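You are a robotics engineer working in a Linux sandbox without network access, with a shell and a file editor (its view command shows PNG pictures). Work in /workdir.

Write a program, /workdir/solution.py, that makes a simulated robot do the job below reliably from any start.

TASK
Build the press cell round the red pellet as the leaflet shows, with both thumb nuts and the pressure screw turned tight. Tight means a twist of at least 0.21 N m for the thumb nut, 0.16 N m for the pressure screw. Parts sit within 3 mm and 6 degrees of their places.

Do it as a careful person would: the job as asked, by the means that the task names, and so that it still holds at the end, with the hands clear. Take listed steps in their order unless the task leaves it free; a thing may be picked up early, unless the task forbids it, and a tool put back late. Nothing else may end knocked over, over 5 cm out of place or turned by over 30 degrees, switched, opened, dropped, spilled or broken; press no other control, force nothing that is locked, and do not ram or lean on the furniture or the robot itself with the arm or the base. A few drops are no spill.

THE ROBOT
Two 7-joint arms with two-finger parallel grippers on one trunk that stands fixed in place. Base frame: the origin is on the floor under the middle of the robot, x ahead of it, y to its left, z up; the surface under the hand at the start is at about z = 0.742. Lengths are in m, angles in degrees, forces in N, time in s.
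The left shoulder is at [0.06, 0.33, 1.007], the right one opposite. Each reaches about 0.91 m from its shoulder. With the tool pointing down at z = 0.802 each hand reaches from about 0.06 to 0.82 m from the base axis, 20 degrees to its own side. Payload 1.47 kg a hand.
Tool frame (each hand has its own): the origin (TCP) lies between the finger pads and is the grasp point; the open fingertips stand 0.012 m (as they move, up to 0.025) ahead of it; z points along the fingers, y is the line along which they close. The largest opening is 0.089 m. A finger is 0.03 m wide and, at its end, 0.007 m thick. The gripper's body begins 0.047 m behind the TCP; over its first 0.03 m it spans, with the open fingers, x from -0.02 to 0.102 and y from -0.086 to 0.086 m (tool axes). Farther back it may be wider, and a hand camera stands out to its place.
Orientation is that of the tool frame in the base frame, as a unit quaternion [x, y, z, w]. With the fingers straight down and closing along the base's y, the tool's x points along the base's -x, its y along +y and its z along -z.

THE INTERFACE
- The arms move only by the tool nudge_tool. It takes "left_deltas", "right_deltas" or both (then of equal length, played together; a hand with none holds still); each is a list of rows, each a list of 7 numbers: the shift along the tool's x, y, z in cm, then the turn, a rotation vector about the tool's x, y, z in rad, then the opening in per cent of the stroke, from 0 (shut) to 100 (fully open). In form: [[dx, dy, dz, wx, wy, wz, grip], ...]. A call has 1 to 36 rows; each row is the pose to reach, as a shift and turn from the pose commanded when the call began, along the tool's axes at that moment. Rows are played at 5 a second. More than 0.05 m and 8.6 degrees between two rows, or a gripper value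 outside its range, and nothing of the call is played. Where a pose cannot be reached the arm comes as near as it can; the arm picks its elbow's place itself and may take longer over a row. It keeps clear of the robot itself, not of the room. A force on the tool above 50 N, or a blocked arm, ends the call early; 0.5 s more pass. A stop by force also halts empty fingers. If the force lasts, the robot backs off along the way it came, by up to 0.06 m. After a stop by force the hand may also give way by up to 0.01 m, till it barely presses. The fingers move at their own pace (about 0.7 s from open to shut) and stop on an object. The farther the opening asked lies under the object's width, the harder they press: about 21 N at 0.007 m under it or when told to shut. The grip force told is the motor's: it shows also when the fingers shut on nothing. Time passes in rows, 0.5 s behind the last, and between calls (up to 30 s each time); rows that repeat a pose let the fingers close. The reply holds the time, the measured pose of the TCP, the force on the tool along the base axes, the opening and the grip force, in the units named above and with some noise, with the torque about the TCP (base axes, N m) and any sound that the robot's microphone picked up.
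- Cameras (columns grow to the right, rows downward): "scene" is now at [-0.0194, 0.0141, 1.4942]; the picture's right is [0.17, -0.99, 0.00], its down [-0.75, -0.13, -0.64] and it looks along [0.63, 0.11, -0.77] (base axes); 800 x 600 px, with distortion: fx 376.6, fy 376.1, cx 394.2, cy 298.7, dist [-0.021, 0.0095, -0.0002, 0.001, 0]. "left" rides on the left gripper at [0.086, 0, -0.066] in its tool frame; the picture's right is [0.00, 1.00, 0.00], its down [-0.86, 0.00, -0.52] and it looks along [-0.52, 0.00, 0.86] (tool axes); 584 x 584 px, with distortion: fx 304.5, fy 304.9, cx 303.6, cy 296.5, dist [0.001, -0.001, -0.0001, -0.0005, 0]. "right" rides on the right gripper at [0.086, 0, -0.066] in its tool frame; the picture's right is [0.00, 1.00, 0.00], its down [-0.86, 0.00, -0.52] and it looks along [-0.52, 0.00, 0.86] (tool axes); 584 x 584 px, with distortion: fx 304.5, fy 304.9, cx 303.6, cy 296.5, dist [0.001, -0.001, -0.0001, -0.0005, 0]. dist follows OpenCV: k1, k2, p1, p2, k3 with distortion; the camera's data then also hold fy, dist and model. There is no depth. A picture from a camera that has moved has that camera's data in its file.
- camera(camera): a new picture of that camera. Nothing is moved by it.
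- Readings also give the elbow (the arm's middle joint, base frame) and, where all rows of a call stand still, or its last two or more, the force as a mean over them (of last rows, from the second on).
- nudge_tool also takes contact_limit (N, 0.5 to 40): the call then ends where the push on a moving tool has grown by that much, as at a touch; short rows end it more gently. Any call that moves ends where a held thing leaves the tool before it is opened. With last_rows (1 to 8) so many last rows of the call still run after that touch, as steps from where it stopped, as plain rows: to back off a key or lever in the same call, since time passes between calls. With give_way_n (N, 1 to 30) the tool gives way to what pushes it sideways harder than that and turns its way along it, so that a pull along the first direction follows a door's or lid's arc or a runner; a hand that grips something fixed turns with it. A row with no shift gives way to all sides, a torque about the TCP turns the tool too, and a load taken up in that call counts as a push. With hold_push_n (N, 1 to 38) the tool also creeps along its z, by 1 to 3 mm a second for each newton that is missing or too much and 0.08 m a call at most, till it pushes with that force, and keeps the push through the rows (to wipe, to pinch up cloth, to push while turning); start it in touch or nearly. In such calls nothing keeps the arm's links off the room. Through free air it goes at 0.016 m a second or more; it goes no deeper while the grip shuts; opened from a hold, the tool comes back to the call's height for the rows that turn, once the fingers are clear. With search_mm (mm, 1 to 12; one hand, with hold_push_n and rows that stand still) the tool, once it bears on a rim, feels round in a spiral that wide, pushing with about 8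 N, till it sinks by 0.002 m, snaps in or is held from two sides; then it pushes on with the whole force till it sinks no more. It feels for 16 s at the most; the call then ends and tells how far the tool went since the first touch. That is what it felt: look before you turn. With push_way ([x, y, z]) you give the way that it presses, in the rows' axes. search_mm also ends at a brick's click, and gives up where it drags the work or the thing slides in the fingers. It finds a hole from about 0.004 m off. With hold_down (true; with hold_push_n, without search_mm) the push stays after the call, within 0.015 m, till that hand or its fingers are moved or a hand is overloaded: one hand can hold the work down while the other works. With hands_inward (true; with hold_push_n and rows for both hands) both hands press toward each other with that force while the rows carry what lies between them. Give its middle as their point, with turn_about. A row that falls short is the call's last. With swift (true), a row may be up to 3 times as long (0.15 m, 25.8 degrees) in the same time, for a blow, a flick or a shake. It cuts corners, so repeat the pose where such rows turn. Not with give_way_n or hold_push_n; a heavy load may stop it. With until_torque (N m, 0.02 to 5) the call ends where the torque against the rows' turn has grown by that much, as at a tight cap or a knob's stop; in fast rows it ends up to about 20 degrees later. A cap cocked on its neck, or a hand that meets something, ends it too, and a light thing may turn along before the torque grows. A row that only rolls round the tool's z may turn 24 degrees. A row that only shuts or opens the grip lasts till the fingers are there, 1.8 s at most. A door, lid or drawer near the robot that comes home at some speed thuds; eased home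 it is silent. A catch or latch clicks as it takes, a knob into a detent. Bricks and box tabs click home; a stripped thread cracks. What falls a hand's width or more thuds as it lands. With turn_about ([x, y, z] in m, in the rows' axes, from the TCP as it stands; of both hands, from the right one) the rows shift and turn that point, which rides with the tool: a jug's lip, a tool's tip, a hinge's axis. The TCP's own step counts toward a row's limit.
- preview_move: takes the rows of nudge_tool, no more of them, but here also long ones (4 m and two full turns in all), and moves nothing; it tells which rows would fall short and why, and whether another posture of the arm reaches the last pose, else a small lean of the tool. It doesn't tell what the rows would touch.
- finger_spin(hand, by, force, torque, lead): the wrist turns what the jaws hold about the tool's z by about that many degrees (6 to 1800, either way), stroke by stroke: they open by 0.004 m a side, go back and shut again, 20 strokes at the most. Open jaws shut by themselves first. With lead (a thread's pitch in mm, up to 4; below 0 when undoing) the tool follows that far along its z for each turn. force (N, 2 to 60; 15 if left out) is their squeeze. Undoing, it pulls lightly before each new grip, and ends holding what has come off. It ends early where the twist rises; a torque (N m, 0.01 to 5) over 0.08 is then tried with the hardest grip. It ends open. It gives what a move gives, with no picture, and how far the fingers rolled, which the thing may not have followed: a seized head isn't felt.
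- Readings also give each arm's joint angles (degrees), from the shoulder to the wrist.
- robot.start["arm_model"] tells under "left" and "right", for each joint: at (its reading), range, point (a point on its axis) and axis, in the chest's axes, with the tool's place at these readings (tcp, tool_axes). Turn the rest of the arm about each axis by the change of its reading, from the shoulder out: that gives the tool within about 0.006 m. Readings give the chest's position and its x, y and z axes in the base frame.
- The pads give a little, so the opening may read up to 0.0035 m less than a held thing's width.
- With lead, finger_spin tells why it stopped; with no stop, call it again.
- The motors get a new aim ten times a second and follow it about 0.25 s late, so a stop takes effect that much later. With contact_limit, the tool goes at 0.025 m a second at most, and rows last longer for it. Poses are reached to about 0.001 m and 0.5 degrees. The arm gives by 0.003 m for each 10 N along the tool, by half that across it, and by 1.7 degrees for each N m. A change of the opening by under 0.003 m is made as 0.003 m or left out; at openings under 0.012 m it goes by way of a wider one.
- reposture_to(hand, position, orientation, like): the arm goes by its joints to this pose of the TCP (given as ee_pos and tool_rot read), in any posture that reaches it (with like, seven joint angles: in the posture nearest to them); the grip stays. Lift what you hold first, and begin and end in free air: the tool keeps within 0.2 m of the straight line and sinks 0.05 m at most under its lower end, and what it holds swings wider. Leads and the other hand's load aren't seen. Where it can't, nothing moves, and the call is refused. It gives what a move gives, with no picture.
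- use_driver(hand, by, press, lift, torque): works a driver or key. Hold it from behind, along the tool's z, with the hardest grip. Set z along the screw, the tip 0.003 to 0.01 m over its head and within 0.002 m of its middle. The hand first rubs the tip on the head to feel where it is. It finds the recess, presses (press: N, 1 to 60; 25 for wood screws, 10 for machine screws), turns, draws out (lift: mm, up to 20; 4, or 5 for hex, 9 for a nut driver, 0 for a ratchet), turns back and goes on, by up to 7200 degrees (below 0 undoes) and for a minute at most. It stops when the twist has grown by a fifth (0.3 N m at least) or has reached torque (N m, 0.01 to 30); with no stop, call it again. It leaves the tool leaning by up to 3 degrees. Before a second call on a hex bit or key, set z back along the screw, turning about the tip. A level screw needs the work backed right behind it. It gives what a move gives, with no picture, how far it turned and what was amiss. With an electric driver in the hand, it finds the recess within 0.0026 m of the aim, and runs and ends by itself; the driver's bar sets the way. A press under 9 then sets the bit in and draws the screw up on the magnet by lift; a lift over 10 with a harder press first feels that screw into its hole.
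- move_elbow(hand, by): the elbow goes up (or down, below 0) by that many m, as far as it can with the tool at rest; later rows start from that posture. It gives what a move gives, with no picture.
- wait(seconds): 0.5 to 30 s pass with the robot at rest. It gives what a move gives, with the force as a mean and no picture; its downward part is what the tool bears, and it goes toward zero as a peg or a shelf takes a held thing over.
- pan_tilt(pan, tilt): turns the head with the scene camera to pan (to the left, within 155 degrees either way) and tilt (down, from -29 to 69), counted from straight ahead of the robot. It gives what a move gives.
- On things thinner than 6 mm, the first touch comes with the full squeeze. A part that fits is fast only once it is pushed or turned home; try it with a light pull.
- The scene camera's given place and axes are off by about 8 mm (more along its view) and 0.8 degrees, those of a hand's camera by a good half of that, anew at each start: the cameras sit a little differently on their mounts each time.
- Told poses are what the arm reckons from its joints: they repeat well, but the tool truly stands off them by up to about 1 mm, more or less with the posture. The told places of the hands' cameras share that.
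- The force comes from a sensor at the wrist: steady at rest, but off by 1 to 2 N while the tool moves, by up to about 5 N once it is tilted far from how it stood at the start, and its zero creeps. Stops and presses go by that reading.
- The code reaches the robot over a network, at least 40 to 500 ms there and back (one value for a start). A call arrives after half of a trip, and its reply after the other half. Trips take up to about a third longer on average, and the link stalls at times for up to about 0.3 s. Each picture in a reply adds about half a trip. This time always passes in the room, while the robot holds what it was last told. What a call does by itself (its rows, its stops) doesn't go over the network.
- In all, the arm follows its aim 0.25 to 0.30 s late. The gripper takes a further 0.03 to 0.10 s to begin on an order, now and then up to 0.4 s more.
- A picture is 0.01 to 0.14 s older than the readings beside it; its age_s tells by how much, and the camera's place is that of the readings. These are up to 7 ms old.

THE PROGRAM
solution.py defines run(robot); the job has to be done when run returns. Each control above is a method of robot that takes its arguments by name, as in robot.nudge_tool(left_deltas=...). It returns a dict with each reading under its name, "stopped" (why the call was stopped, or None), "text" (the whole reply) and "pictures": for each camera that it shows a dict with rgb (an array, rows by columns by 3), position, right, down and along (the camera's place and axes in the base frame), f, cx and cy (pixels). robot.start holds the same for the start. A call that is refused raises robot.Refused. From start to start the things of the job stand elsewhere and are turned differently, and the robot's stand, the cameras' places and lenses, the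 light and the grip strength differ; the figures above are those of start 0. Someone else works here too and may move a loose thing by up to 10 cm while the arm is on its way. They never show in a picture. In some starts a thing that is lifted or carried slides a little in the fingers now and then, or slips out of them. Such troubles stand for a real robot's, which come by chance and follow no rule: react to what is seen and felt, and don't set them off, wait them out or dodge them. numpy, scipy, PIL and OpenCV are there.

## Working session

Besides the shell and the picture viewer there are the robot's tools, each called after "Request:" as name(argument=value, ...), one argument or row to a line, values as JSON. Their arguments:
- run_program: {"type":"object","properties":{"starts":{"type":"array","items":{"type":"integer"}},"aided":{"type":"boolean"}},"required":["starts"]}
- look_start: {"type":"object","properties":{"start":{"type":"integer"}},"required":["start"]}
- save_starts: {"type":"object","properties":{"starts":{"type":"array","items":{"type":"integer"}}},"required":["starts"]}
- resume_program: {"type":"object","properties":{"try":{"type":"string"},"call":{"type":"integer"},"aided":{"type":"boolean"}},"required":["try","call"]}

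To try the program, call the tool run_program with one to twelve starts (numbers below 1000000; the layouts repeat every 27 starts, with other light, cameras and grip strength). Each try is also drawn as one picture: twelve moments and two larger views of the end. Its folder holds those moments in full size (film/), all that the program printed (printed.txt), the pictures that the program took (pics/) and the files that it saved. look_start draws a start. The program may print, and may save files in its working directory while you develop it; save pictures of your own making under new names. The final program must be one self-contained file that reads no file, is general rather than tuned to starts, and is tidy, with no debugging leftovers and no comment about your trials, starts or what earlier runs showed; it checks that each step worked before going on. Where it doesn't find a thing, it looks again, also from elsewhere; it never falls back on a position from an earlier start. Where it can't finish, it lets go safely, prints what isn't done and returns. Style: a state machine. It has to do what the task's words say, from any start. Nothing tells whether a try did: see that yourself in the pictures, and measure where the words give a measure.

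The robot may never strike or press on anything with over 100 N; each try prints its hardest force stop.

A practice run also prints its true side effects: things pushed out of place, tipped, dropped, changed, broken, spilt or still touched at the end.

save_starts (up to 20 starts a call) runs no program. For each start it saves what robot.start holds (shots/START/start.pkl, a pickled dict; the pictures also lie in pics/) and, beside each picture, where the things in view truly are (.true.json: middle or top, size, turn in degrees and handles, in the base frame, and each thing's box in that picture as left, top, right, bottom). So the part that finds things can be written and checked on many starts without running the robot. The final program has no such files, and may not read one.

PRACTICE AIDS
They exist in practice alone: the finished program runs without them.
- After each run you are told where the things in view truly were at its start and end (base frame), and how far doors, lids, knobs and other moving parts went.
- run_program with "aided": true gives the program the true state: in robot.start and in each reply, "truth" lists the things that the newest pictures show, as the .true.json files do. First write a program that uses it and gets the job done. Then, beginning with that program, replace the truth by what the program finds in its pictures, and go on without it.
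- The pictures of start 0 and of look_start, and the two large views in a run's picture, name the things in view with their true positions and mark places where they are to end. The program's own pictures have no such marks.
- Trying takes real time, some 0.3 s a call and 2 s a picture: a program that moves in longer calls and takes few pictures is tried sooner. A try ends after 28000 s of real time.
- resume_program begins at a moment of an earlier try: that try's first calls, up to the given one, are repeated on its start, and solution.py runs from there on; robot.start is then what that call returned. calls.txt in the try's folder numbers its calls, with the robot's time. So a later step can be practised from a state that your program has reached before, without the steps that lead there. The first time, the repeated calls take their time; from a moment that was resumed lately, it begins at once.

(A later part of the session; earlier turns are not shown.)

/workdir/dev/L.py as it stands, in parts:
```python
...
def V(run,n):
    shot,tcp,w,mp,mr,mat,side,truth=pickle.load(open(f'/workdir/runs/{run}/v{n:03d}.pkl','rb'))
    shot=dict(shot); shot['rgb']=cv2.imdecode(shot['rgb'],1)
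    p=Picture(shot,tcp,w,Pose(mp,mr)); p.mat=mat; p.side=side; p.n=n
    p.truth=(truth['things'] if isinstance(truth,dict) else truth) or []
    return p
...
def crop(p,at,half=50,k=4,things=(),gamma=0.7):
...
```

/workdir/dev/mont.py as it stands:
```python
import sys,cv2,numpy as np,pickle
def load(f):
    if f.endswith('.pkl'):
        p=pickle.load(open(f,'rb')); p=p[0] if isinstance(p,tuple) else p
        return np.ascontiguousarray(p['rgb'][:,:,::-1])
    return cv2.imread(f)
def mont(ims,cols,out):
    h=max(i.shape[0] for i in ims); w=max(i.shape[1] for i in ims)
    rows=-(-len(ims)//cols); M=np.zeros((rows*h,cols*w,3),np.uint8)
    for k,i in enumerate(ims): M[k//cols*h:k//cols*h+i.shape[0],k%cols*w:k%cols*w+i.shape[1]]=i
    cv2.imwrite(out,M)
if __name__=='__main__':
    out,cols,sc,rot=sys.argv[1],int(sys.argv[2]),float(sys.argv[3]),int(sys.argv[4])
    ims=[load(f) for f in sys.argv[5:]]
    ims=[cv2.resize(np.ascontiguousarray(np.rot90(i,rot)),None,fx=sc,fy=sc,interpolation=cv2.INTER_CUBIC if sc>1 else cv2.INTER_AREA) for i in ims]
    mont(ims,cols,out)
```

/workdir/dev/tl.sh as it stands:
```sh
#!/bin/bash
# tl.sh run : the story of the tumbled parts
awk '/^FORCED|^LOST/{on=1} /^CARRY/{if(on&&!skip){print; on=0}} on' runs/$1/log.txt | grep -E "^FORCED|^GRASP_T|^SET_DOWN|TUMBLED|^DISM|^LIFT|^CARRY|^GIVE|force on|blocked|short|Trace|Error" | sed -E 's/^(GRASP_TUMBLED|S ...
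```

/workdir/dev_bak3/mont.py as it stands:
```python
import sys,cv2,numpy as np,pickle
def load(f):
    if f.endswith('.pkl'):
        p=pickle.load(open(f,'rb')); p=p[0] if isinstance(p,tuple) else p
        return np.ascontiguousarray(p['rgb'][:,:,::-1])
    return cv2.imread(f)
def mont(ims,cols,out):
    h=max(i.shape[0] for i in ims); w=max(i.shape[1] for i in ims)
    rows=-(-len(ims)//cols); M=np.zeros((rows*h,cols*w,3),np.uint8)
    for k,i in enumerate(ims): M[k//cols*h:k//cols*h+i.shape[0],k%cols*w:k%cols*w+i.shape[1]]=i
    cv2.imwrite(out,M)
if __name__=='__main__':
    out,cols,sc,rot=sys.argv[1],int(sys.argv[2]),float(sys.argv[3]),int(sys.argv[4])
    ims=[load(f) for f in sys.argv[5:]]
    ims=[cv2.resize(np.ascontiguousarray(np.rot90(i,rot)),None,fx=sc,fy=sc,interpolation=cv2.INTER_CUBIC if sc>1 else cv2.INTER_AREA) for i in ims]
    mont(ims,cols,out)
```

Request:
run_program(
  starts=[29,31,32,33],
  aided=true,
)

```text
start 29: the program ran to its end; ended at 1897 s after 929 calls; force stops 0; side effects: none; picture: runs/027_start29/film.png
truly, at the start (base frame, m): press cell frame middle [0.563, 0.029, 0.809], turned -2.0 degrees; white insulator middle [0.584, 0.31, 0.753], turned -85.0 degrees; steel anvil middle [0.64, 0.377, 0.759], turned -85.0 degrees; beige sleeve middle [0.589, 0.248, 0.763], turned -85.0 degrees; blue jacket middle [0.701, 0.383, 0.758], turned -85.0 degrees; red pellet middle [0.645, 0.316, 0.751], turned -85.0 degrees; brass plunger middle [0.713, 0.26, 0.761], turned -85.0 degrees; black insulator middle [0.578, 0.372, 0.753], turned -85.0 degrees; blue bridge middle [0.695, -0.16, 0.755], turned -91.0 degrees; thick washer middle [0.634, -0.097, 0.755], turned -91.0 degrees; thick washer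 middle [0.633, -0.159, 0.755], turned -91.0 degrees; thumb nut middle [0.576, -0.096, 0.753], turned 89.0 degrees; thumb nut middle [0.575, -0.158, 0.753], turned 89.0 degrees; pressure screw middle [0.632, -0.221, 0.771], turned 89.0 degrees; white clamp tray middle [0.635, -0.159, 0.753], turned -91.0 degrees; grey piston tray middle [0.645, 0.316, 0.75], turned -85.0 degrees
truly, at the end (base frame, m): press cell frame middle [0.497, 0.015, 0.809], turned 9.0 degrees; white insulator middle [0.497, 0.015, 0.761], turned -127.0 degrees; beige sleeve middle [0.497, 0.015, 0.792], turned -116.0 degrees; blue jacket middle [0.497, 0.015, 0.791], turned -128.0 degrees; black insulator middle [0.496, 0.015, 0.832], turned -125.0 degrees; blue bridge middle [0.497, 0.015, 0.857], turned 9.0 degrees; thick washer middle [0.427, 0.004, 0.862], turned -96.0 degrees; thick washer middle [0.565, 0.026, 0.862], turned -42.0 degrees; thumb nut middle [0.428, 0.004, 0.871], turned -60.0 degrees; thumb nut middle [0.531, -0.174, 0.756], turned -89.0 degrees; pressure screw middle [0.643, -0.22, 0.771], turned 94.0 degrees; grey piston tray middle [0.645, 0.316, 0.75], turned -85.0 degrees; towel middle [0.575, 0.632, 0.759], its own corners [[0.536, 0.56, 0.743], [0.499, 0.655, 0.743], [0.546, 0.778, 0.743], [0.709, 0.601, 0.743]], 34% lying open; blue lab t-shirt middle [0.486, -0.721, 0.781], its own corners (two of the hem, then the upper outer ends) [[0.622, -0.765, 0.742], [0.485, -0.739, 0.741], [0.572, -0.644, 0.743], [0.555, -0.8, 0.741]], the middle of its top edge [0.346, -0.712, 0.749], 13% lying open; white clamp tray middle [0.644, -0.156, 0.753], turned -89.0 degrees
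Stopped: no progress in 'find_part'
Not done: thumb nut, pressure screw

start 31: the program ran to its end; ended at 1208 s after 666 calls; force stops 0; side effects: none; picture: runs/027_start31/film.png
truly, at the start (base frame, m): press cell frame middle [0.632, 0.1, 0.809], turned -174.0 degrees; white insulator middle [0.623, 0.369, 0.753], turned -90.0 degrees; steel anvil middle [0.685, 0.431, 0.759], turned -90.0 degrees; beige sleeve middle [0.624, 0.307, 0.763], turned -90.0 degrees; blue jacket middle [0.747, 0.431, 0.758], turned -90.0 degrees; red pellet middle [0.685, 0.369, 0.751], turned -90.0 degrees; brass plunger middle [0.748, 0.307, 0.761], turned -90.0 degrees; black insulator middle [0.623, 0.431, 0.753], turned -90.0 degrees; blue bridge middle [0.75, -0.111, 0.755], turned -91.0 degrees; thick washer middle [0.689, -0.048, 0.755], turned -91.0 degrees; thick washer middle [0.688, -0.11, 0.755], turned -91.0 degrees; thumb nut middle [0.631, -0.047, 0.753], turned 89.0 degrees; thumb nut middle [0.63, -0.109, 0.753], turned 89.0 degrees; pressure screw middle [0.688, -0.172, 0.771], turned 89.0 degrees; white clamp tray middle [0.69, -0.11, 0.753], turned -91.0 degrees; grey piston tray middle [0.685, 0.369, 0.75], turned -90.0 degrees
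truly, at the end (base frame, m): press cell frame middle [0.489, 0.047, 0.809], turned -148.0 degrees; white insulator middle [0.488, 0.046, 0.761], turned -105.0 degrees; beige sleeve middle [0.489, 0.046, 0.792], turned -104.0 degrees; blue jacket middle [0.489, 0.047, 0.791], turned -113.0 degrees; black insulator middle [0.489, 0.047, 0.832], turned -133.0 degrees; blue bridge middle [0.489, 0.046, 0.857], turned -148.0 degrees; thick washer middle [0.577, 0.038, 0.752], turned 18.0 degrees; thick washer middle [0.429, 0.01, 0.862], turned -12.0 degrees; thumb nut middle [0.633, -0.048, 0.753], turned 90.0 degrees; thumb nut middle [0.633, -0.11, 0.753], turned 90.0 degrees; pressure screw middle [0.69, -0.172, 0.771], turned 90.0 degrees; blue lab t-shirt middle [0.536, -0.671, 0.781], its own corners (two of the hem, then the upper outer ends) [[0.672, -0.715, 0.742], [0.535, -0.689, 0.741], [0.622, -0.594, 0.743], [0.605, -0.75, 0.741]], the middle of its top edge [0.396, -0.662, 0.749], 13% lying open; grey piston tray middle [0.685, 0.368, 0.75], turned -89.0 degrees; towel middle [0.625, 0.682, 0.759], its own corners [[0.586, 0.61, 0.743], [0.549, 0.705, 0.743], [0.596, 0.828, 0.743], [0.759, 0.651, 0.743]], 34% lying open
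Stopped: no progress in 'find_part'
Not done: washer, thumb nut, thumb nut, pressure screw

start 32: the program ran to its end; ended at 1003 s after 534 calls; force stops 0; side effects: none; picture: runs/027_start32/film.png
truly, at the start (base frame, m): press cell frame middle [0.648, 0.108, 0.809], turned 66.0 degrees; white insulator middle [0.566, 0.349, 0.753], turned -91.0 degrees; steel anvil middle [0.629, 0.41, 0.759], turned -91.0 degrees; beige sleeve middle [0.565, 0.287, 0.763], turned -91.0 degrees; blue jacket middle [0.691, 0.409, 0.758], turned -91.0 degrees; red pellet middle [0.628, 0.348, 0.751], turned -91.0 degrees; brass plunger middle [0.689, 0.285, 0.761], turned -91.0 degrees; black insulator middle [0.567, 0.411, 0.753], turned -91.0 degrees; blue bridge middle [0.702, -0.131, 0.755], turned -91.0 degrees; thick washer middle [0.641, -0.067, 0.755], turned -91.0 degrees; thick washer middle [0.64, -0.129, 0.755], turned -91.0 degrees; thumb nut middle [0.583, -0.066, 0.753], turned 89.0 degrees; thumb nut middle [0.582, -0.128, 0.753], turned 89.0 degrees; pressure screw middle [0.638, -0.191, 0.771], turned 89.0 degrees; grey piston tray middle [0.628, 0.348, 0.75], turned -91.0 degrees; white clamp tray middle [0.642, -0.129, 0.753], turned -91.0 degrees
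truly, at the end (base frame, m): press cell frame middle [0.491, 0.048, 0.809], turned 32.0 degrees; white insulator middle [0.49, 0.047, 0.761], turned -104.0 degrees; beige sleeve middle [0.49, 0.047, 0.792], turned -103.0 degrees; blue jacket middle [0.49, 0.047, 0.791], turned -112.0 degrees; red pellet middle [0.49, 0.047, 0.795], turned -136.0 degrees; brass plunger middle [0.547, 0.289, 0.757], turned -125.0 degrees; black insulator middle [0.567, 0.411, 0.753], turned -91.0 degrees; blue bridge middle [0.702, -0.131, 0.755], turned -91.0 degrees; thick washer middle [0.641, -0.067, 0.755], turned -91.0 degrees; thick washer middle [0.64, -0.129, 0.755], turned -91.0 degrees; thumb nut middle [0.565, 0.351, 0.753], turned -73.0 degrees; thumb nut middle [0.582, -0.128, 0.753], turned 89.0 degrees; pressure screw middle [0.638, -0.191, 0.771], turned 89.0 degrees; grey piston tray middle [0.628, 0.348, 0.75], turned -91.0 degrees; blue lab t-shirt middle [0.485, -0.671, 0.781], its own corners (two of the hem, then the upper outer ends) [[0.621, -0.715, 0.742], [0.485, -0.689, 0.741], [0.571, -0.594, 0.743], [0.555, -0.75, 0.741]], the middle of its top edge [0.345, -0.662, 0.749], 13% lying open; towel middle [0.575, 0.682, 0.759], its own corners [[0.536, 0.609, 0.743], [0.499, 0.705, 0.743], [0.546, 0.828, 0.743], [0.709, 0.651, 0.743]], 34% lying open
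Stopped: no progress in 'carry'
Not done: brass plunger, black insulator, blue bridge, washer, washer, thumb nut, thumb nut, pressure screw

start 33: the program ran to its end; ended at 1986 s after 974 calls; force stops 0; side effects: none; picture: runs/027_start33/film.png
truly, at the start (base frame, m): press cell frame middle [0.64, -0.038, 0.809], turned 72.0 degrees; white insulator middle [0.64, 0.201, 0.753], turned -92.0 degrees; steel anvil middle [0.704, 0.261, 0.759], turned -92.0 degrees; beige sleeve middle [0.638, 0.139, 0.763], turned -92.0 degrees; blue jacket middle [0.766, 0.258, 0.758], turned -92.0 degrees; red pellet middle [0.702, 0.199, 0.751], turned -92.0 degrees; brass plunger middle [0.762, 0.134, 0.761], turned -92.0 degrees; black insulator middle [0.642, 0.263, 0.753], turned -92.0 degrees; blue bridge middle [0.755, -0.266, 0.755], turned -84.0 degrees; thick washer middle [0.687, -0.211, 0.755], turned -84.0 degrees; thick washer middle [0.693, -0.273, 0.755], turned -84.0 degrees; thumb nut middle [0.629, -0.217, 0.753], turned 96.0 degrees; thumb nut middle [0.636, -0.279, 0.753], turned 96.0 degrees; pressure screw middle [0.7, -0.334, 0.771], turned 96.0 degrees; towel middle [0.625, 0.532, 0.759], its own corners [[0.586, 0.459, 0.743], [0.549, 0.555, 0.743], [0.596, 0.678, 0.743], [0.759, 0.501, 0.743]], 34% lying open; blue lab t-shirt middle [0.535, -0.821, 0.781], its own corners (two of the hem, then the upper outer ends) [[0.671, -0.865, 0.742], [0.535, -0.839, 0.741], [0.621, -0.744, 0.743], [0.605, -0.9, 0.741]], the middle of its top edge [0.395, -0.812, 0.749], 13% lying open
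truly, at the end (base frame, m): press cell frame middle [0.492, -0.024, 0.809], turned -16.0 degrees; white insulator middle [0.492, -0.024, 0.761], turned -152.0 degrees; beige sleeve middle [0.492, -0.024, 0.792], turned -148.0 degrees; blue jacket middle [0.492, -0.023, 0.791], turned -143.0 degrees; black insulator middle [0.492, -0.024, 0.832], turned -127.0 degrees; blue bridge middle [0.492, -0.024, 0.857], turned -17.0 degrees; thick washer middle [0.558, -0.044, 0.862], turned -17.0 degrees; thumb nut middle [0.425, -0.004, 0.871], turned -175.0 degrees; thumb nut middle [0.559, -0.044, 0.871], turned 81.0 degrees; pressure screw middle [0.575, -0.582, 0.752], turned -79.0 degrees; towel middle [0.625, 0.532, 0.759], its own corners [[0.586, 0.459, 0.743], [0.549, 0.555, 0.743], [0.596, 0.678, 0.743], [0.759, 0.501, 0.743]], 34% lying open; white clamp tray middle [0.692, -0.274, 0.753], turned -83.0 degrees; grey piston tray middle [0.703, 0.198, 0.75], turned -91.0 degrees
Stopped: no progress in 'find_part'
Not done: pressure screw
```

```bash
cd /workdir && for s in 29 31 32 33; do echo == $s; dev/tl.sh 027_start$s; done
```

```text
== 29
FORCED drop brass plunger 92 35
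  p65 tilt 70 (70 at 760,112) s158 >GRASP_TUMBLED c241
  p68 tilt 70 (70 at 760,112) s169 >GRASP_TUMBLED c254
  p71 tilt 70 (70 at 760,112) s171 >GRASP_TUMBLED c268
  p74 tilt 70 (70 at 760,112) s176 >GRASP_TUMBLED c285
  p77 tilt 70 (70 at 758,112) s172 >GRASP_TUMBLED c300 >SET_DOWN c307
  p80 tilt 0 (0 at 577,312) s0 >LIFT c330
FORCED drop brass plunger 34 14
  p84 tilt 0 (0 at 577,301) s0 >LIFT c351
CARRY brass plunger c353 t618
FORCED drop washer 63 43
  p115 tilt 0 (0 at 634,-97) s0 >LIFT c473
CARRY washer c475 t836
FORCED drop washer 80 -18
  p128 tilt 0 (0 at 649,-149) s0 >LIFT c522
CARRY washer c524 t922
FORCED drop thumb nut 54 51
  p156 tilt 0 (0 at 576,-127) s0 >LIFT c625
FORCED drop thumb nut 24 47
  p160 tilt 0 (0 at 578,-101) s0 >LIFT c647
CARRY thumb nut c649 t1145
FORCED drop thumb nut 95 50
  p174 tilt 180 (180 at 506,-120) s388 >GRASP_TUMBLED c713 >SET_DOWN c721
  p177 tilt 0 (6 at 550,-171) s0 >LIFT c745
FORCED drop thumb nut 31 46
  p181 tilt 89 (90 at 625,-196) s145 >GRASP_TUMBLED c760
  p184 tilt 89 (90 at 625,-196) s142 >GRASP_TUMBLED c772
  p187 tilt 91 (90 at 623,-199) s141 >GRASP_TUMBLED c782
  p190 tilt 90 (90 at 630,-197) s145 >GRASP_TUMBLED c792
  p193 tilt 89 (90 at 630,-197) s160 >GRASP_TUMBLED c802
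  p196 tilt 89 (90 at 627,-198) s160 >GRASP_TUMBLED c819
  p199 tilt 90 (90 at 627,-198) s161 >GRASP_TUMBLED c831
  p202 tilt 91 (90 at 626,-200) s149 >GRASP_TUMBLED c841
  p205 tilt 91 (90 at 620,-172) s162 >GRASP_TUMBLED c854
  p208 tilt 91 (90 at 619,-173) s181 >GRASP_TUMBLED c868
  p211 tilt 90 (90 at 618,-174) s172 >GRASP_TUMBLED c884 >SET_DOWN c892
  p214 tilt 89 (90 at 531,-172) s132 >GRASP_TUMBLED c909 >SET_DOWN c915
GIVE_UP thumb nut c926 t1889 no progress in 'find_part'
== 31
FORCED drop brass plunger 35 44
  p68 tilt 180 (180 at 633,178) s317 >GRASP_TUMBLED c251 >SET_DOWN c259
  p71 tilt 71 (70 at 604,312) s154 >GRASP_TUMBLED c275 >SET_DOWN c283
  p74 tilt 0 (0 at 623,307) s0 >LIFT c306
FORCED drop brass plunger 22 -18
  p78 tilt 180 (180 at 619,313) s273 >GRASP_TUMBLED c320 >SET_DOWN c326
  p81 tilt 73 (74 at 604,308) s151 >GRASP_TUMBLED c342 >SET_DOWN c351
  p84 tilt 0 (0 at 623,307) s0 >LIFT c372
CARRY brass plunger c374 t700
FORCED drop washer 59 43
  p115 tilt 0 (180 at 667,-33) s0 >LIFT c497
CARRY washer c499 t925
  p119 tilt 0 (0 at 691,-110) s0 >LIFT c516
CARRY washer c518 t961
== 32
FORCED drop brass plunger 58 17
  p67 tilt 180 (180 at 690,314) s208 >GRASP_TUMBLED c262
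  p70 tilt 178 (180 at 690,314) s217 >GRASP_TUMBLED c276 >SET_DOWN c284
  p73 tilt 0 (70 at 547,289) s0 >DISMISS c302
  p82 tilt 38 (70 at 547,289) s163 >GRASP_TUMBLED c324 >SET_DOWN c334
  p85 tilt 0 (70 at 547,289) s0 >LIFT c357
FORCED drop brass plunger 34 13
  p89 tilt 0 (70 at 547,289) s0 >LIFT c379
CARRY brass plunger c381 t726
== 33
  p51 tilt 0 (0 at 755,252) s0 >LIFT c193
CARRY blue jacket c195 t332
FORCED drop brass plunger 33 22
  p73 tilt 91 (92 at 796,110) s166 >GRASP_TUMBLED c272 >SET_DOWN c279
  p76 tilt 70 (70 at 640,138) s139 >GRASP_TUMBLED c296 >SET_DOWN c305
  p79 tilt 0 (0 at 640,201) s0 >LIFT c327
FORCED drop brass plunger 46 -5
  p83 tilt 69 (70 at 635,219) s147 >GRASP_TUMBLED c342 >SET_DOWN c352
  p86 tilt 0 (0 at 638,201) s0 >LIFT c374
CARRY brass plunger c376 t694
FORCED drop washer 26 32
  p117 tilt 0 (0 at 693,-273) s0 >LIFT c498
CARRY washer c500 t907
FORCED drop washer 58 -12
  p130 tilt 0 (20 at 695,-197) s0 >LIFT c551
CARRY washer c553 t996
FORCED drop thumb nut 21 46
  p143 tilt 0 (0 at 625,-192) s0 >LIFT c602
FORCED drop thumb nut 109 52
  p147 tilt 0 (0 at 567,-171) s0 >LIFT c622
CARRY thumb nut c624 t1125
FORCED drop thumb nut 57 52
  p160 tilt 0 (0 at 663,-274) s0 >LIFT c684
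FORCED drop thumb nut 21 43
  p164 tilt 0 (0 at 687,-275) s0 >LIFT c706
CARRY thumb nut c708 t1424
FORCED drop pressure screw 46 26
GIVE_UP pressure screw c972 t1980 no progress in 'find_part'
```

```bash
cd /workdir && awk '/^GRASP washer c48/{on=1} on' runs/027_start31/log.txt | grep -vE "SPOT|pic " | head -32 | cut -c1-170; echo; awk '/^SET_DOWN brass plunger c284/{on=1} on' runs/027_start32/log.txt | grep -E "SPOT brass|BLOBS|LOOSE|TUMBLED|^[A-Z]" | head -30 | cut -c1-150; awk '/^CARRY brass plunger c381/{on=1} on' runs/027_start32/log.txt | grep -E "TRY|HOLD|^[A-Z]" | head -10 | cut -c1-150
```

```text
GRASP washer c487 t903
    c488 t906 r 7  [665.7 -31.8 935.4] yaw-64.2 [ 0.1 -0.1] F [0.0, 0.3, -0.4] Mz -0.02 w 88.7 0.2 j  
    c489 t908 r 3  [665.8 -32.3 860.7] yaw-63.6 [ 0.  -0.2] F [0.5, 0.5, 0.0] Mz -0.02 w 88.7 0.1 j  
    c491 t911 r 11  [665.3 -32.2 859.2] yaw-3.9 [-0.3  0.2] F [0.3, 0.3, -0.3] Mz -0.01 w 88.7 0.0 j [20, 49, 11, 64, -9, 69, -146] 
  LOOSE washer [115, 116] [667.6 -33.7 745.7] yaw0.0 score 0.74 true ([667.0, -33.0, 748.0], 180)
  FIT other [115, 116] [662.9 -30.4 757.8] yaw0.0 tilt0.0 d [-2.8  1.9  5.1] [0. 0. 0.] score 0.16 share 1.00
  FIT other [115, 116] [667.8 -33.5 744.5] yaw-0.1 tilt3.6 d [0.2 0.8 0.6] [ 2.5 -2.6  0. ] score 0.63 share 1.00
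  FIT other [115, 116] [667.9 -33.5 744.5] yaw0.4 tilt4.9 d [ 0.7 -0.9 -3.1] [ 6.3 13.2 -0. ] score 0.63 share 1.00
  FIT other [115, 116] [667.9 -33.7 744.4] yaw0.7 tilt4.6 d [-0.4  0.  -2.8] [16.9  3.2  0. ] score 0.63 share 1.00
  FIT other [115, 116] [667.9 -33.5 744.5] yaw-0.1 tilt4.7 d [ 1.  -2.1 -2.6] [-8.4 10.4 -0. ] score 0.63 share 1.00
  FIT other [115, 116] [668.6 -34.4 745.1] yaw4.1 tilt30.5 d [-0.8  0.8 -5.4] [ 3.2  4.5 -0. ] score 0.55 share 1.00
  FIT other [115, 116] [668.7 -34.2 745.2] yaw0.9 tilt30.6 d [-1.4 -0.8 -5.3] [-6.6  8.1  0. ] score 0.55 share 1.00
  FIT other [115, 116] [668.2 -34.4 744.7] yaw3.8 tilt22.2 d [ 0.5  2.2 -5.4] [15.3  1.4  0. ] score 0.61 share 1.00
  FIT other [115, 116] [668.8 -33.8 745.9] yaw1.7 tilt45.4 d [-3.4 -0.8 -6.7] [-2.   8.9  0. ] score 0.51 share 1.00
  FIT other [115, 116] [668.9 -34.2 745.5] yaw6.8 tilt43.1 d [-3.1  1.7 -7.2] [ 2.8 10.7 -0. ] score 0.55 share 1.00
  FIT other [115, 116] [668.5 -34.8 745.1] yaw9.1 tilt37.3 d [-1.6  3.6 -7.2] [18.1  2.4 -0. ] score 0.51 share 1.00
  FIT other [115, 116] [688.4  -3.1 756.6] yaw0.6 tilt86.9 d [-1.3  3.4 -2.2] [14.9  0.6  0. ] score 0.31 share 1.00
  FIT other [115, 116] [690.   -3.5 754.2] yaw-8.3 tilt82.6 d [-0.7  1.2 -2.4] [11.7  2.8  0. ] score 0.30 share 1.00
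  FIT other [115, 116] [688.4  -6.1 751.4] yaw6.0 tilt73.2 d [ 0.5 -1.7 -3. ] [ 2.7 -5.2  0. ] score 0.25 share 1.00
  FIT other [115, 116] [688.3  -3.1 757.7] yaw1.2 tilt86.5 d [-1.4  3.2 -3.1] [-3.5  1.2  0. ] score 0.32 share 1.00
  FIT other [115, 116] [688.8  -7.2 758.1] yaw0.3 tilt91.5 d [-0.9 -3.5  3.3] [-1.5 -0.3 -0. ] score 0.24 share 1.00
  FIT other [115, 116] [650.2  -8.2 755.3] yaw-11.9 tilt94.1 d [ 0.3 -0.9  2.4] [-5. -3.  0.] score 0.15 share 1.00
  FIT other [115, 116] [667.7 -33.7 744.6] yaw0.0 tilt0.0 d [ 0.1  0.1 -1.1] [0. 0. 0.] score 0.64 share 1.00
  TUMBLED washer [115, 116] [667.6 -33.7 745.7] tilt 0 toward 0 score 0 true ([667.0, -33.0, 748.0], 180)
    c493 t917 r 3 {'contact_limit': 10} [667.8 -33.4 782.6] yaw-4.0 [0.2 0.2] F [0.4, 0.6, 0.0] Mz -0.01 w 33.1 0.1 j  
    c494 t918 r 1  [667.6 -33.5 782.4] yaw-3.6 [ 0.2 -0.4] F [-0.1, 0.6, -0.2] Mz -0.01 w 33.1 0.1 j  
    c495 t919 r 2  [667.2 -33.9 782.1] yaw-4.0 [-0.3  0.1] F [0.0, 0.5, -0.3] Mz -0.02 w 33.1 0.0 j  
    c496 t921 r 9 {'contact_limit': 3.0} [667.6 -33.4 770.6] yaw-4.1 [-0.3  0.1] F [-0.2, 0.2, 0.2] Mz -0.01 w 33.1 0.1 j [21, 55, 9, 67, -8, 59, -146] stopped in row 9 (
    c497 t923 r 3  [667.8 -33.1 771.3] yaw-4.0 [-0.3  0.1] F [0.0, 1.3, 1.2] Mz -0.02 w 20.9 27.8 j  
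LIFT washer c497 t923
  HOLD washer 117 was [ 0.1 -0.  25.6] moved [ 0.  -0.   0.8] lean -0.1->-0.1 score 0.84 true (array([ 0.7,  0.2, 25.3]), 180)
    c499 t925 r 4  [667.  -33.9 800.3] yaw-4.0 [-0.3  0.1] F [-0.1, 0.0, -0.7] Mz -0.01 w 20.9 28.0 j  

SET_DOWN brass plunger c284 t526
FIND_PART brass plunger c295 t554
  SPOT brass plunger []
  BLOBS brass plunger [[551, 289]]
GRASP brass plunger c297 t559
  LOOSE brass plunger [73, 74] [551.8 286.  745.7] yaw0.0 score 0.02 true ([547.0, 289.0, 757.0], 70)
  TUMBLED brass plunger [73, 74] [551.8 286.  745.7] tilt 0 toward 0 score 0 true ([547.0, 289.0, 757.0], 70)
DISMISS brass plunger c302 t567
FIND_PART brass plunger c302 t567
  SPOT brass plunger []
  BLOBS brass plunger [[551, 289]]
  SPOT brass plunger []
  BLOBS brass plunger [[553, 290]]
  SPOT brass plunger []
  BLOBS brass plunger [[552, 289]]
  SPOT brass plunger []
  BLOBS brass plunger [[552, 292]]
  SPOT brass plunger []
  BLOBS brass plunger []
  SPOT brass plunger []
  BLOBS brass plunger [[555, 286]]
  SPOT brass plunger [[572, -58]]
  BLOBS brass plunger [[578, -60]]
GRASP brass plunger c319 t594
  LOOSE brass plunger [82, 83] [568.8 -59.2 745.7] yaw0.0 score -0.05 true ([547.0, 289.0, 757.0], 70)
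  TUMBLED brass plunger [82, 83] [589.6 -65.2 748.3] tilt 38 toward -176 score 163 true ([547.0, 289.0, 757.0], 70)
GRASP_TUMBLED brass plunger c324 t603
SET_DOWN brass plunger c334 t626
FIND_PART brass plunger c344 t655
  SPOT brass plunger [[573, 345]]
CARRY brass plunger c381 t726
  HOLD brass plunger 92 was [-0.1 -0.1 43. ] moved [ 0.1  0.  -0.1] lean -0.2->-0.2 score 0.49 true
  HOLD brass plunger 94 was [-0.1 -0.1 43. ] moved [ 0.1  0.  -0.1] lean -0.2->-0.2 score 0.39 true
SEAT brass plunger c388 t742
  TRY brass plunger off [0.2 0.4] [ 0.3 -0. ] yaw 0.2 tilt 0.6 touch False h 53.9 stop 57.5
  HOLD brass plunger 95 was [-0.1 -0.1 43. ] moved [ 0.1  0.  -0. ] lean -0.2->-0.2 score 0.31 true
CARRY brass plunger c394 t752
  HOLD brass plunger 96 was [-0.1 -0.1 43. ] moved [ 0.1  0.  -0.1] lean -0.2->-0.2 score 0.47 true
  HOLD brass plunger 98 was [-0.1 -0.1 43. ] moved [ 0.1  0.  -0.1] lean -0.2->-0.2 score 0.36 true
SEAT brass plunger c400 t761
```

```bash
cd /workdir/dev && python3 - <<'E'
from L import *
ims=[]
for r,n,at in (('027_start32',73,(547,289,755)),('027_start32',74,(547,289,755)),('027_start29',181,(625,-196,755)),('027_start29',182,(625,-196,755))):
    p=V(r,n); ims.append(crop(p,np.array(at)/1000,half=75,k=2))
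cv2.imwrite('/tmp/a.png',np.hstack(ims))
E
```

```text
(no output)
```

View /tmp/a.png

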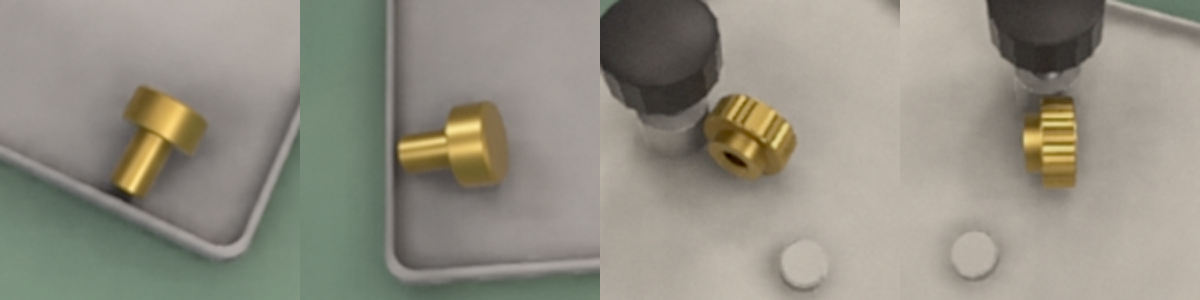

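```bash
cd /workdir; wc -l dev/p*.py; cat dev/p1_vision.py
```

```text
  419 dev/p1_vision.py
  281 dev/p2_parts.py
  211 dev/p3_arm.py
  579 dev/p4_job.py
  139 dev/p9_dev.py
 1629 total
"""Builds the press cell round the red pellet, as a state machine.

Each hand camera is calibrated on its own fingers.  Things are found and
measured by fitting their outlines to the pictures, set down by touch, and
checked in a new picture before the next step of the leaflet begins.
Lengths are in m, except in the tables of shapes, which are in mm.
"""
from collections import Counter
from contextlib import suppress
from copy import copy
from dataclasses import dataclass
from itertools import product

import cv2
import numpy as np
from scipy.spatial.transform import Rotation

MM = 0.001
UP = np.array([0.0, 0.0, 1.0])
BENCH_Z = 0.742
TRAY_FLOOR = 0.0037


# ------------------------------------------------------------------ geometry

def turn(vector_deg):
    return Rotation.from_rotvec(np.radians(vector_deg)).as_matrix()


def heading(deg):
    return np.array([np.cos(np.radians(deg)), np.sin(np.radians(deg)), 0.0])


def bearing(vector):
    return float(np.degrees(np.arctan2(vector[1], vector[0])))


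def wrapped(deg, period=360.0):
    return (deg + period / 2) % period - period / 2


def apart(a, b):
    """The level distance between two points."""
    return float(np.hypot(a[0] - b[0], a[1] - b[1]))


def at_height(point, z):
    return np.array([point[0], point[1], z])


@dataclass
class Pose:
    pos: np.ndarray
    rot: np.ndarray

    @staticmethod
    def upright(pos, yaw=0.0):
        return Pose(np.array(pos, float), turn(UP * yaw))

    @property
    def yaw(self):
        return bearing(self.rot[:, 0])

    @property
    def tilt(self):
        return float(np.degrees(np.arccos(self.rot[2, 2].clip(-1, 1))))

    def outer(self, points):
        return np.asarray(points) @ self.rot.T + self.pos

    def inner(self, points):
        return (np.asarray(points) - self.pos) @ self.rot

    def inverse(self):
        return Pose(-self.rot.T @ self.pos, self.rot.T)

    def __matmul__(self, other):
        return Pose(self.outer(other.pos), self.rot @ other.rot)

    def moved(self, step):
        """Shifted (mm) and turned (degrees) along its own axes."""
        return self @ Pose(step[:3] * MM, turn(step[3:]))


def rays_hit_box(points, eye, box):
    """Whether the lines from the points to the eye pass through the box."""
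    ray = eye - points
    ray = np.where(np.abs(ray) < 1e-9, 1e-9, ray)
    a, b = (box[0::2] - points) / ray, (box[1::2] - points) / ray
    return np.minimum(a, b).max(-1).clip(0) < np.maximum(a, b).min(-1).clip(max=1)


def rays_hit_tube(points, eye, tube):
    x, bore, radius, foot, top = tube
    ray, start = eye - points, points[:, :2] - [x, 0.0]
    rise = np.where(np.abs(ray[:, 2]) < 1e-9, 1e-9, ray[:, 2])
    a, b = (foot - points[:, 2]) / rise, (top - points[:, 2]) / rise
    first, last = np.minimum(a, b).clip(0), np.maximum(a, b).clip(max=1)
    nearest = -(start * ray[:, :2]).sum(1) / ((ray[:, :2] ** 2).sum(1) + 1e-12)
    spans = [np.hypot(*(start + t[:, None] * ray[:, :2]).T)
             for t in (first, last, np.clip(nearest, first, last))]
    return (first < last) & (spans[2] < radius) & (np.maximum(spans[0], spans[1]) > bore)


class Shape:
    """A part's body and edges, from the middle of its underside.

    tubes: (x, bore radius, radius, foot, top); rims: round edges that show from
    above (x, radius, z); hems: those lower down; slab: (half length, half width, foot, top).
    """
    SKIN = 0.4 * MM

    def __init__(self, tubes, rims, hems=(), slab=None):
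        self.tubes = np.array(tubes) * MM
        self.rims = np.array(rims) * MM
        self.rings = np.array([*rims, *hems]) * MM
        self.slab = None if slab is None else np.array(slab) * MM

    def hides(self, points, eye):
        hidden = np.zeros(len(points), bool)
        for tube in self.tubes:
            skin = self.SKIN * np.array([0, tube[1] > 0, -1, 1, -1])
            hidden |= rays_hit_tube(points, eye, tube + skin)
        if self.slab is not None:
            length, width, foot, top = self.slab + self.SKIN * np.array([-1, -1, 1, -1])
            hidden |= rays_hit_box(points, eye, np.array([-length, length, -width, width, foot, top]))
        return hidden

    def outline(self, eye):
        """Points and directions of the edges that face the eye."""
        points, ways = [], []

        def line(a, b, spacing):
            a, b = np.array(a), np.array(b)
            count = max(2, int(np.linalg.norm(b - a) / spacing))
            points.append(np.linspace(a, b, count))
            ways.append(np.tile((b - a) / np.linalg.norm(b - a), (count, 1)))

        for x, radius, z in self.rings:
            angles = np.linspace(0, 2 * np.pi, int(16 + 2400 * radius), endpoint=False)
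            cos, sin = np.cos(angles), np.sin(angles)
            points.append(np.c_[x + radius * cos, radius * sin, z + 0 * cos])
            ways.append(np.c_[-sin, cos, 0 * cos])
        for x, _, radius, foot, top in self.tubes:
            span = np.hypot(eye[0] - x, eye[1])
            if span > 2 * radius and (top - foot) * span > 0.003 * np.linalg.norm(eye):
                for side in (1, -1):
                    angle = np.arctan2(eye[1], eye[0] - x) + side * np.arccos(radius / span)
                    rim = [x + radius * np.cos(angle), radius * np.sin(angle)]
                    line(rim + [foot + 1.5 * MM], rim + [top - 1.5 * MM], 0.0015 + (top - foot) / 40)
        if self.slab is not None:
            length, width, foot, top = self.slab
            corner = 7 * MM
            for z in (foot, top):
                for side in (1, -1):
                    line([corner - length, side * width, z], [length - corner, side * width, z], 0.004)
                    line([side * length, corner - width, z], [side * length, width - corner, z], 0.002)
        points, ways = np.vstack(points), np.vstack(ways)
        shown = ~self.hides(points, eye)
        return points[shown], ways[shown]


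# ------------------------------------------------------- the hand and its camera

STROKE = 0.089
CAMERA_MOUNT = Pose(np.array([0.086, 0.0, -0.066]),
                    turn([0, -31.15, 0]) @ turn([0, 0, 90]))

# Straight edges of one finger's outline (mm, from its pad with the jaws open),
# each with the number of points that are measured on it.
FINGER_EDGES = [((-14.3, 0.0, -19.3), (-14.3, 0.0, 7.7), 14),
                ((-10.8, 0.05, 12.2), (11.2, 0.05, 12.2), 10),
                ((15.5, 2.5, 11.75), (15.5, 5.5, 11.75), 3),
                ((16.25, 6.9, 9.7), (16.25, 6.9, -1.3), 6),
                ((8.25, 13.9, -0.3), (8.25, 13.9, -19.3), 10),
                ((8.65, 19.5, -32.9), (8.65, 29.0, -42.4), 8)]
FINGER_BOXES = np.array([(-16, 17, -0.6, 8, -28, 13), (-10, 10, 0, 15, -40, 4),
                         (-13, 14, 2, 21, -48, -22), (-13, 14, 8, 44, -62, -35)]) * MM
PALM_BOX = np.array([-22, 22, -56, 56, -150, -45]) * MM


def finger_advance(width):
    """How far the fingers stand ahead of where they are when fully open."""
    return np.sqrt(0.055 ** 2 - (width / 2 - 0.009) ** 2) - 0.04204


def tip_ahead(width):
    return 0.012 + finger_advance(width)


def finger_outline(width):
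    points, ways = [], []
    for side in (1, -1):
        for a, b, count in FINGER_EDGES:
            line = np.linspace(a, b, count) * MM + [0, width / 2, finger_advance(width)]
            way = (line[-1] - line[0]) / np.linalg.norm(line[-1] - line[0])
            points.append(line * [1, side, 1])
            ways.append(np.tile(way * [side, 1, side], (count, 1)))
    return np.vstack(points), np.vstack(ways)


def hand_boxes(width):
    boxes = FINGER_BOXES + np.repeat([0, width / 2, finger_advance(width)], 2)
    return [PALM_BOX, *boxes, *(boxes[:, [0, 1, 3, 2, 4, 5]] * [1, 1, -1, -1, 1, 1])]


def sample(image, pixels, how=cv2.INTER_LINEAR):
    flat = pixels.reshape(1, -1, 2).astype(np.float32)
    parts = [cv2.remap(image, flat[:, i:i + 30000], None, how, borderMode=cv2.BORDER_REPLICATE)
             for i in range(0, flat.shape[1], 30000)]
    return np.concatenate(parts, 1).reshape(*pixels.shape[:-1], -1)


class Picture:
    """A hand camera's picture, with the place of the tool and of the camera."""

    def __init__(self, shot, tcp, width, mount):
        self.rgb = shot["rgb"].astype(np.float32)
        self.lens = (shot["f"], shot.get("fy", shot["f"]), shot["cx"], shot["cy"],
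                     *shot.get("dist", [0] * 5))
        axes = Rotation.from_matrix(np.c_[shot["right"], shot["down"], shot["along"]]).as_matrix()
        self.tool = Pose(np.array(tcp, float), axes @ CAMERA_MOUNT.rot.T)
        self.camera = self.tool @ mount
        self.width = width
        self.smooth = cv2.GaussianBlur(self.rgb, (0, 0), 0.7)
        steps = np.linalg.norm(self.smooth[:, 1:] - self.smooth[:, :-1], axis=2)
        self.grain = max(0.8, float(np.median(steps)))
        self.covers = []

    def bare(self):
        picture = copy(self)
        picture.covers = []
        return picture

    def behind(self, things):
        """The same picture, with these things (shape, pose) known to hide what lies behind them."""
        picture = copy(self)
        picture.covers = self.covers + things
        return picture

    def to_pixels(self, points):
        """From the camera's own axes to pixels."""
        fx, fy, cx, cy, k1, k2, p1, p2, k3 = self.lens
        depth = np.maximum(points[..., 2], 0.01)
        x, y = (points[..., 0] / depth).clip(-3, 3), (points[..., 1] / depth).clip(-3, 3)
        r2 = x * x + y * y
        scale = 1 + r2 * (k1 + r2 * (k2 + r2 * k3))
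        return np.stack([cx + fx * (x * scale + 2 * p1 * x * y + p2 * (r2 + 2 * x * x)),
                         cy + fy * (y * scale + 2 * p2 * x * y + p1 * (r2 + 2 * y * y))], -1)

    def project(self, points):
        return self.to_pixels(self.camera.inner(points))

    def colours(self, points):
        return sample(self.smooth, self.project(points))

    def shows(self, points):
        """Which points are in the picture, and behind neither the hand nor a known thing."""
        pixels = self.project(points)
        shown = ((pixels > 5) & (pixels < np.array(self.rgb.shape[1::-1]) - 6)).all(1)
        local, eye = self.tool.inner(points), self.tool.inner(self.camera.pos)
        for box in hand_boxes(self.width):
            shown &= ~rays_hit_box(local, eye, box)
        for shape, pose in self.covers:
            shown &= ~shape.hides(pose.inner(points), pose.inner(self.camera.pos))
        return shown

    def trace(self, shape, pose):
        """The points of a thing's outline that are in view, with their pixels and normals; and their share."""
        points, ways = shape.outline(pose.inner(self.camera.pos))
        shown = self.shows(pose.outer(points))
        pixels, normals = with_normals(lambda p: self.project(pose.outer(p)), points[shown], ways[shown])
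        return points[shown], pixels, normals, shown.mean()

    def edges(self, pixels, normals, reach, brightening=False):
        """The offset and strength of the likeliest edge across each outline point."""
        across = np.arange(-reach - 1.5, reach + 1.51, 0.5)
        along = normals[:, ::-1] * [1, -1]
        grid = (pixels[:, None, None] + across[:, None, None] * normals[:, None, None]
                + np.array([-1.0, 0.0, 1.0])[:, None] * along[:, None, None])
        profile = sample(self.rgb, grid, cv2.INTER_CUBIC).mean(2)
        step = profile[:, 2:] - profile[:, :-2]
        size = step.mean(2) if brightening else np.linalg.norm(step, axis=2)
        before, here, after, across = size[:, :-2], size[:, 1:-1], size[:, 2:], across[2:-2]
        peaks = here * ((here >= before) & (here > after))
        pick = np.arange(len(pixels)), np.argmax(peaks * np.exp(-0.7 * (across / reach) ** 2), 1)
        bend = np.minimum(before[pick] - 2 * here[pick] + after[pick], -1e-6)
        return across[pick[1]] + (0.25 * (before[pick] - after[pick]) / bend).clip(-0.5, 0.5), peaks[pick]

    def agreement(self, pixels, normals):
        """For each outline point, from -1 to 1: whether an edge runs along it."""
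        along = normals[:, ::-1] * [1, -1]
        power = [((sample(self.smooth, pixels + way) - sample(self.smooth, pixels - way)) ** 2).sum(1)
                 for way in (0.8 * normals, 0.8 * along)]
        return (power[0] - 3 * power[1]) / (power[0] + 3 * power[1] + (4 * self.grain) ** 2)

    def edge_maps(self, count):
        """For so many directions, round half a turn: how much of an edge faces that way near each pixel."""
        dy, dx = np.gradient(self.smooth, axis=(0, 1))
        total = (dx * dx + dy * dy).sum(2)
        across = [((cos * dx + sin * dy) ** 2).sum(2) for cos, sin, _ in map(heading, np.arange(count) * 180 / count)]
        return np.array([cv2.GaussianBlur(((4 * power - 3 * total) / (total + (4 * self.grain) ** 2)).clip(0), (0, 0), 2)
                         for power in across])


def with_normals(project, points, ways):
    pixels = project(points)
    along = project(points + 0.1 * MM * ways) - pixels
    along /= np.linalg.norm(along, axis=1, keepdims=True) + 1e-12
    return pixels, along[:, ::-1] * [1, -1]


def robust_step(residuals, values, spread, scale, rounds=4):
    """Least squares that discounts outliers; spread is how far each value may be from zero."""
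    values, free = values.copy(), np.flatnonzero(spread)
    base = residuals(values)
    slopes = np.stack([(residuals(values + 0.01 * np.eye(len(values))[i]) - base) / 0.01 for i in free], 1)
    step = np.zeros(len(free))
    for k in range(rounds):
        weights = 1 / (1 + ((base + slopes @ step) / (scale * (2 if k == 0 else 1))) ** 2)
        prior = 1 / spread[free] ** 2
        step = -np.linalg.solve(slopes.T @ (slopes * weights[:, None]) + np.diag(prior),
                                slopes.T @ (weights * base) + prior * values[free])
    values[free] += step
    return values


def calibrate(pictures):
    """The camera's true mount, from the fingers' outline; and the share of it that fits."""
    shifts = np.stack(np.meshgrid(*[np.arange(-20, 20.1, 1.25)] * 3), -1).reshape(-1, 3)
    votes = np.zeros(len(shifts))
    for picture in pictures:
        points, ways = finger_outline(picture.width)
        _, normals = with_normals(lambda p: picture.to_pixels(CAMERA_MOUNT.inner(p)), points, ways)
        pixels = picture.to_pixels(CAMERA_MOUNT.inner(points) - shifts[:, None] * MM)
        light = np.log(8 + picture.smooth.mean(2))
        votes += (sample(light, pixels + 3 * normals) - sample(light, pixels - 3 * normals)).clip(-0.4, 0.4).mean((1, 2))
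    mounts = []
    for _ in range(5):
        best = shifts[np.argmax(votes)]
        mounts.append(refine_mount(pictures, best))
        votes[np.linalg.norm(shifts - best, axis=1) < 4] = -np.inf
    return max(mounts, key=lambda mount: mount[1])


def refine_mount(pictures, shift):
    values = np.r_[shift, np.zeros(3 + len(pictures))]
    spread = np.r_[[25.0] * 3, [2.0] * 3, [0.6] * len(pictures)]

    def outline(values, i):
        mount = CAMERA_MOUNT.moved(values[:6])
        return with_normals(lambda p: pictures[i].to_pixels(mount.inner(p)),
                            *finger_outline(pictures[i].width + values[6 + i] * MM))

    for reach in (7, 5, 4, 3, 2, 2):
        found = []
        for i, picture in enumerate(pictures):
            pixels, normals = outline(values, i)
            offsets, strength = picture.edges(pixels, normals, reach, brightening=True)
            found.append((pixels + offsets[:, None] * normals, normals, strength > 2 * picture.grain))

        def misses(values):
            return np.concatenate([((outline(values, i)[0] - marks) * normals).sum(1)[clear]
                                   for i, (marks, normals, clear) in enumerate(found)])

        values = robust_step(misses, values, spread, reach / 5)
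    return CAMERA_MOUNT.moved(values[:6]), np.sum(np.abs(misses(values)) < 0.6) / (len(pixels) * len(pictures))


# --------------------------------------------------------------- measuring things

@dataclass
class Match:
    pose: Pose
    score: float  # how well the picture's edges follow the outline, up to 1
    share: float  # how much of the outline is in view


def fit(pictures, shape, guess, spread, reaches=(4, 2.5, 1.5)):
    """Fits a shape's outline to pictures.

    spread: how far the pose may differ from the guess along (mm) and about
    (degrees) its own axes; a zero holds that value.
    """
    spread = np.array(spread, float)
    values = np.zeros(6)
    for reach in reaches:
        found = []
        for picture in pictures:
            points, pixels, normals, _ = picture.trace(shape, guess.moved(values))
            if len(points) >= 8:
                offsets, strength = picture.edges(pixels, normals, reach)
                clear = strength > 3 * picture.grain
                found.append((picture, points[clear], (pixels + offsets[:, None] * normals)[clear], normals[clear]))
        if sum(len(entry[1]) for entry in found) < 8:
            return Match(guess, 0.0, 0.0)

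        def misses(values):
            pose = guess.moved(values)
            return np.concatenate([((picture.project(pose.outer(points)) - marks) * normals).sum(1)
                                   for picture, points, marks, normals in found])

        values = robust_step(misses, values, spread / 2, reach / 2.5)
    pose = guess.moved(values)
    views = [(picture, *picture.trace(shape, pose)) for picture in pictures]
    votes = [picture.agreement(pixels, normals) for picture, points, pixels, normals, _ in views if len(points)]
    return Match(pose, float(np.concatenate(votes).mean()) if votes else 0.0, max(view[4] for view in views))


def evidence(pictures, shape, pose):
    """How many pixels of an outline run along the pictures' edges, less a toll for those that do not."""
    total = 0.0
    for picture in pictures:
        _, pixels, normals, _ = picture.trace(shape, pose)
        if len(pixels) > 1:
            votes = np.max([picture.agreement(pixels + off * normals, normals) for off in (-1, 0, 1)], 0)
            steps = np.linalg.norm(np.diff(pixels, axis=0, append=np.inf), axis=1)
            total += (votes - 0.35) @ np.minimum(steps, np.roll(steps, 1)).clip(max=6)
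    return total
```

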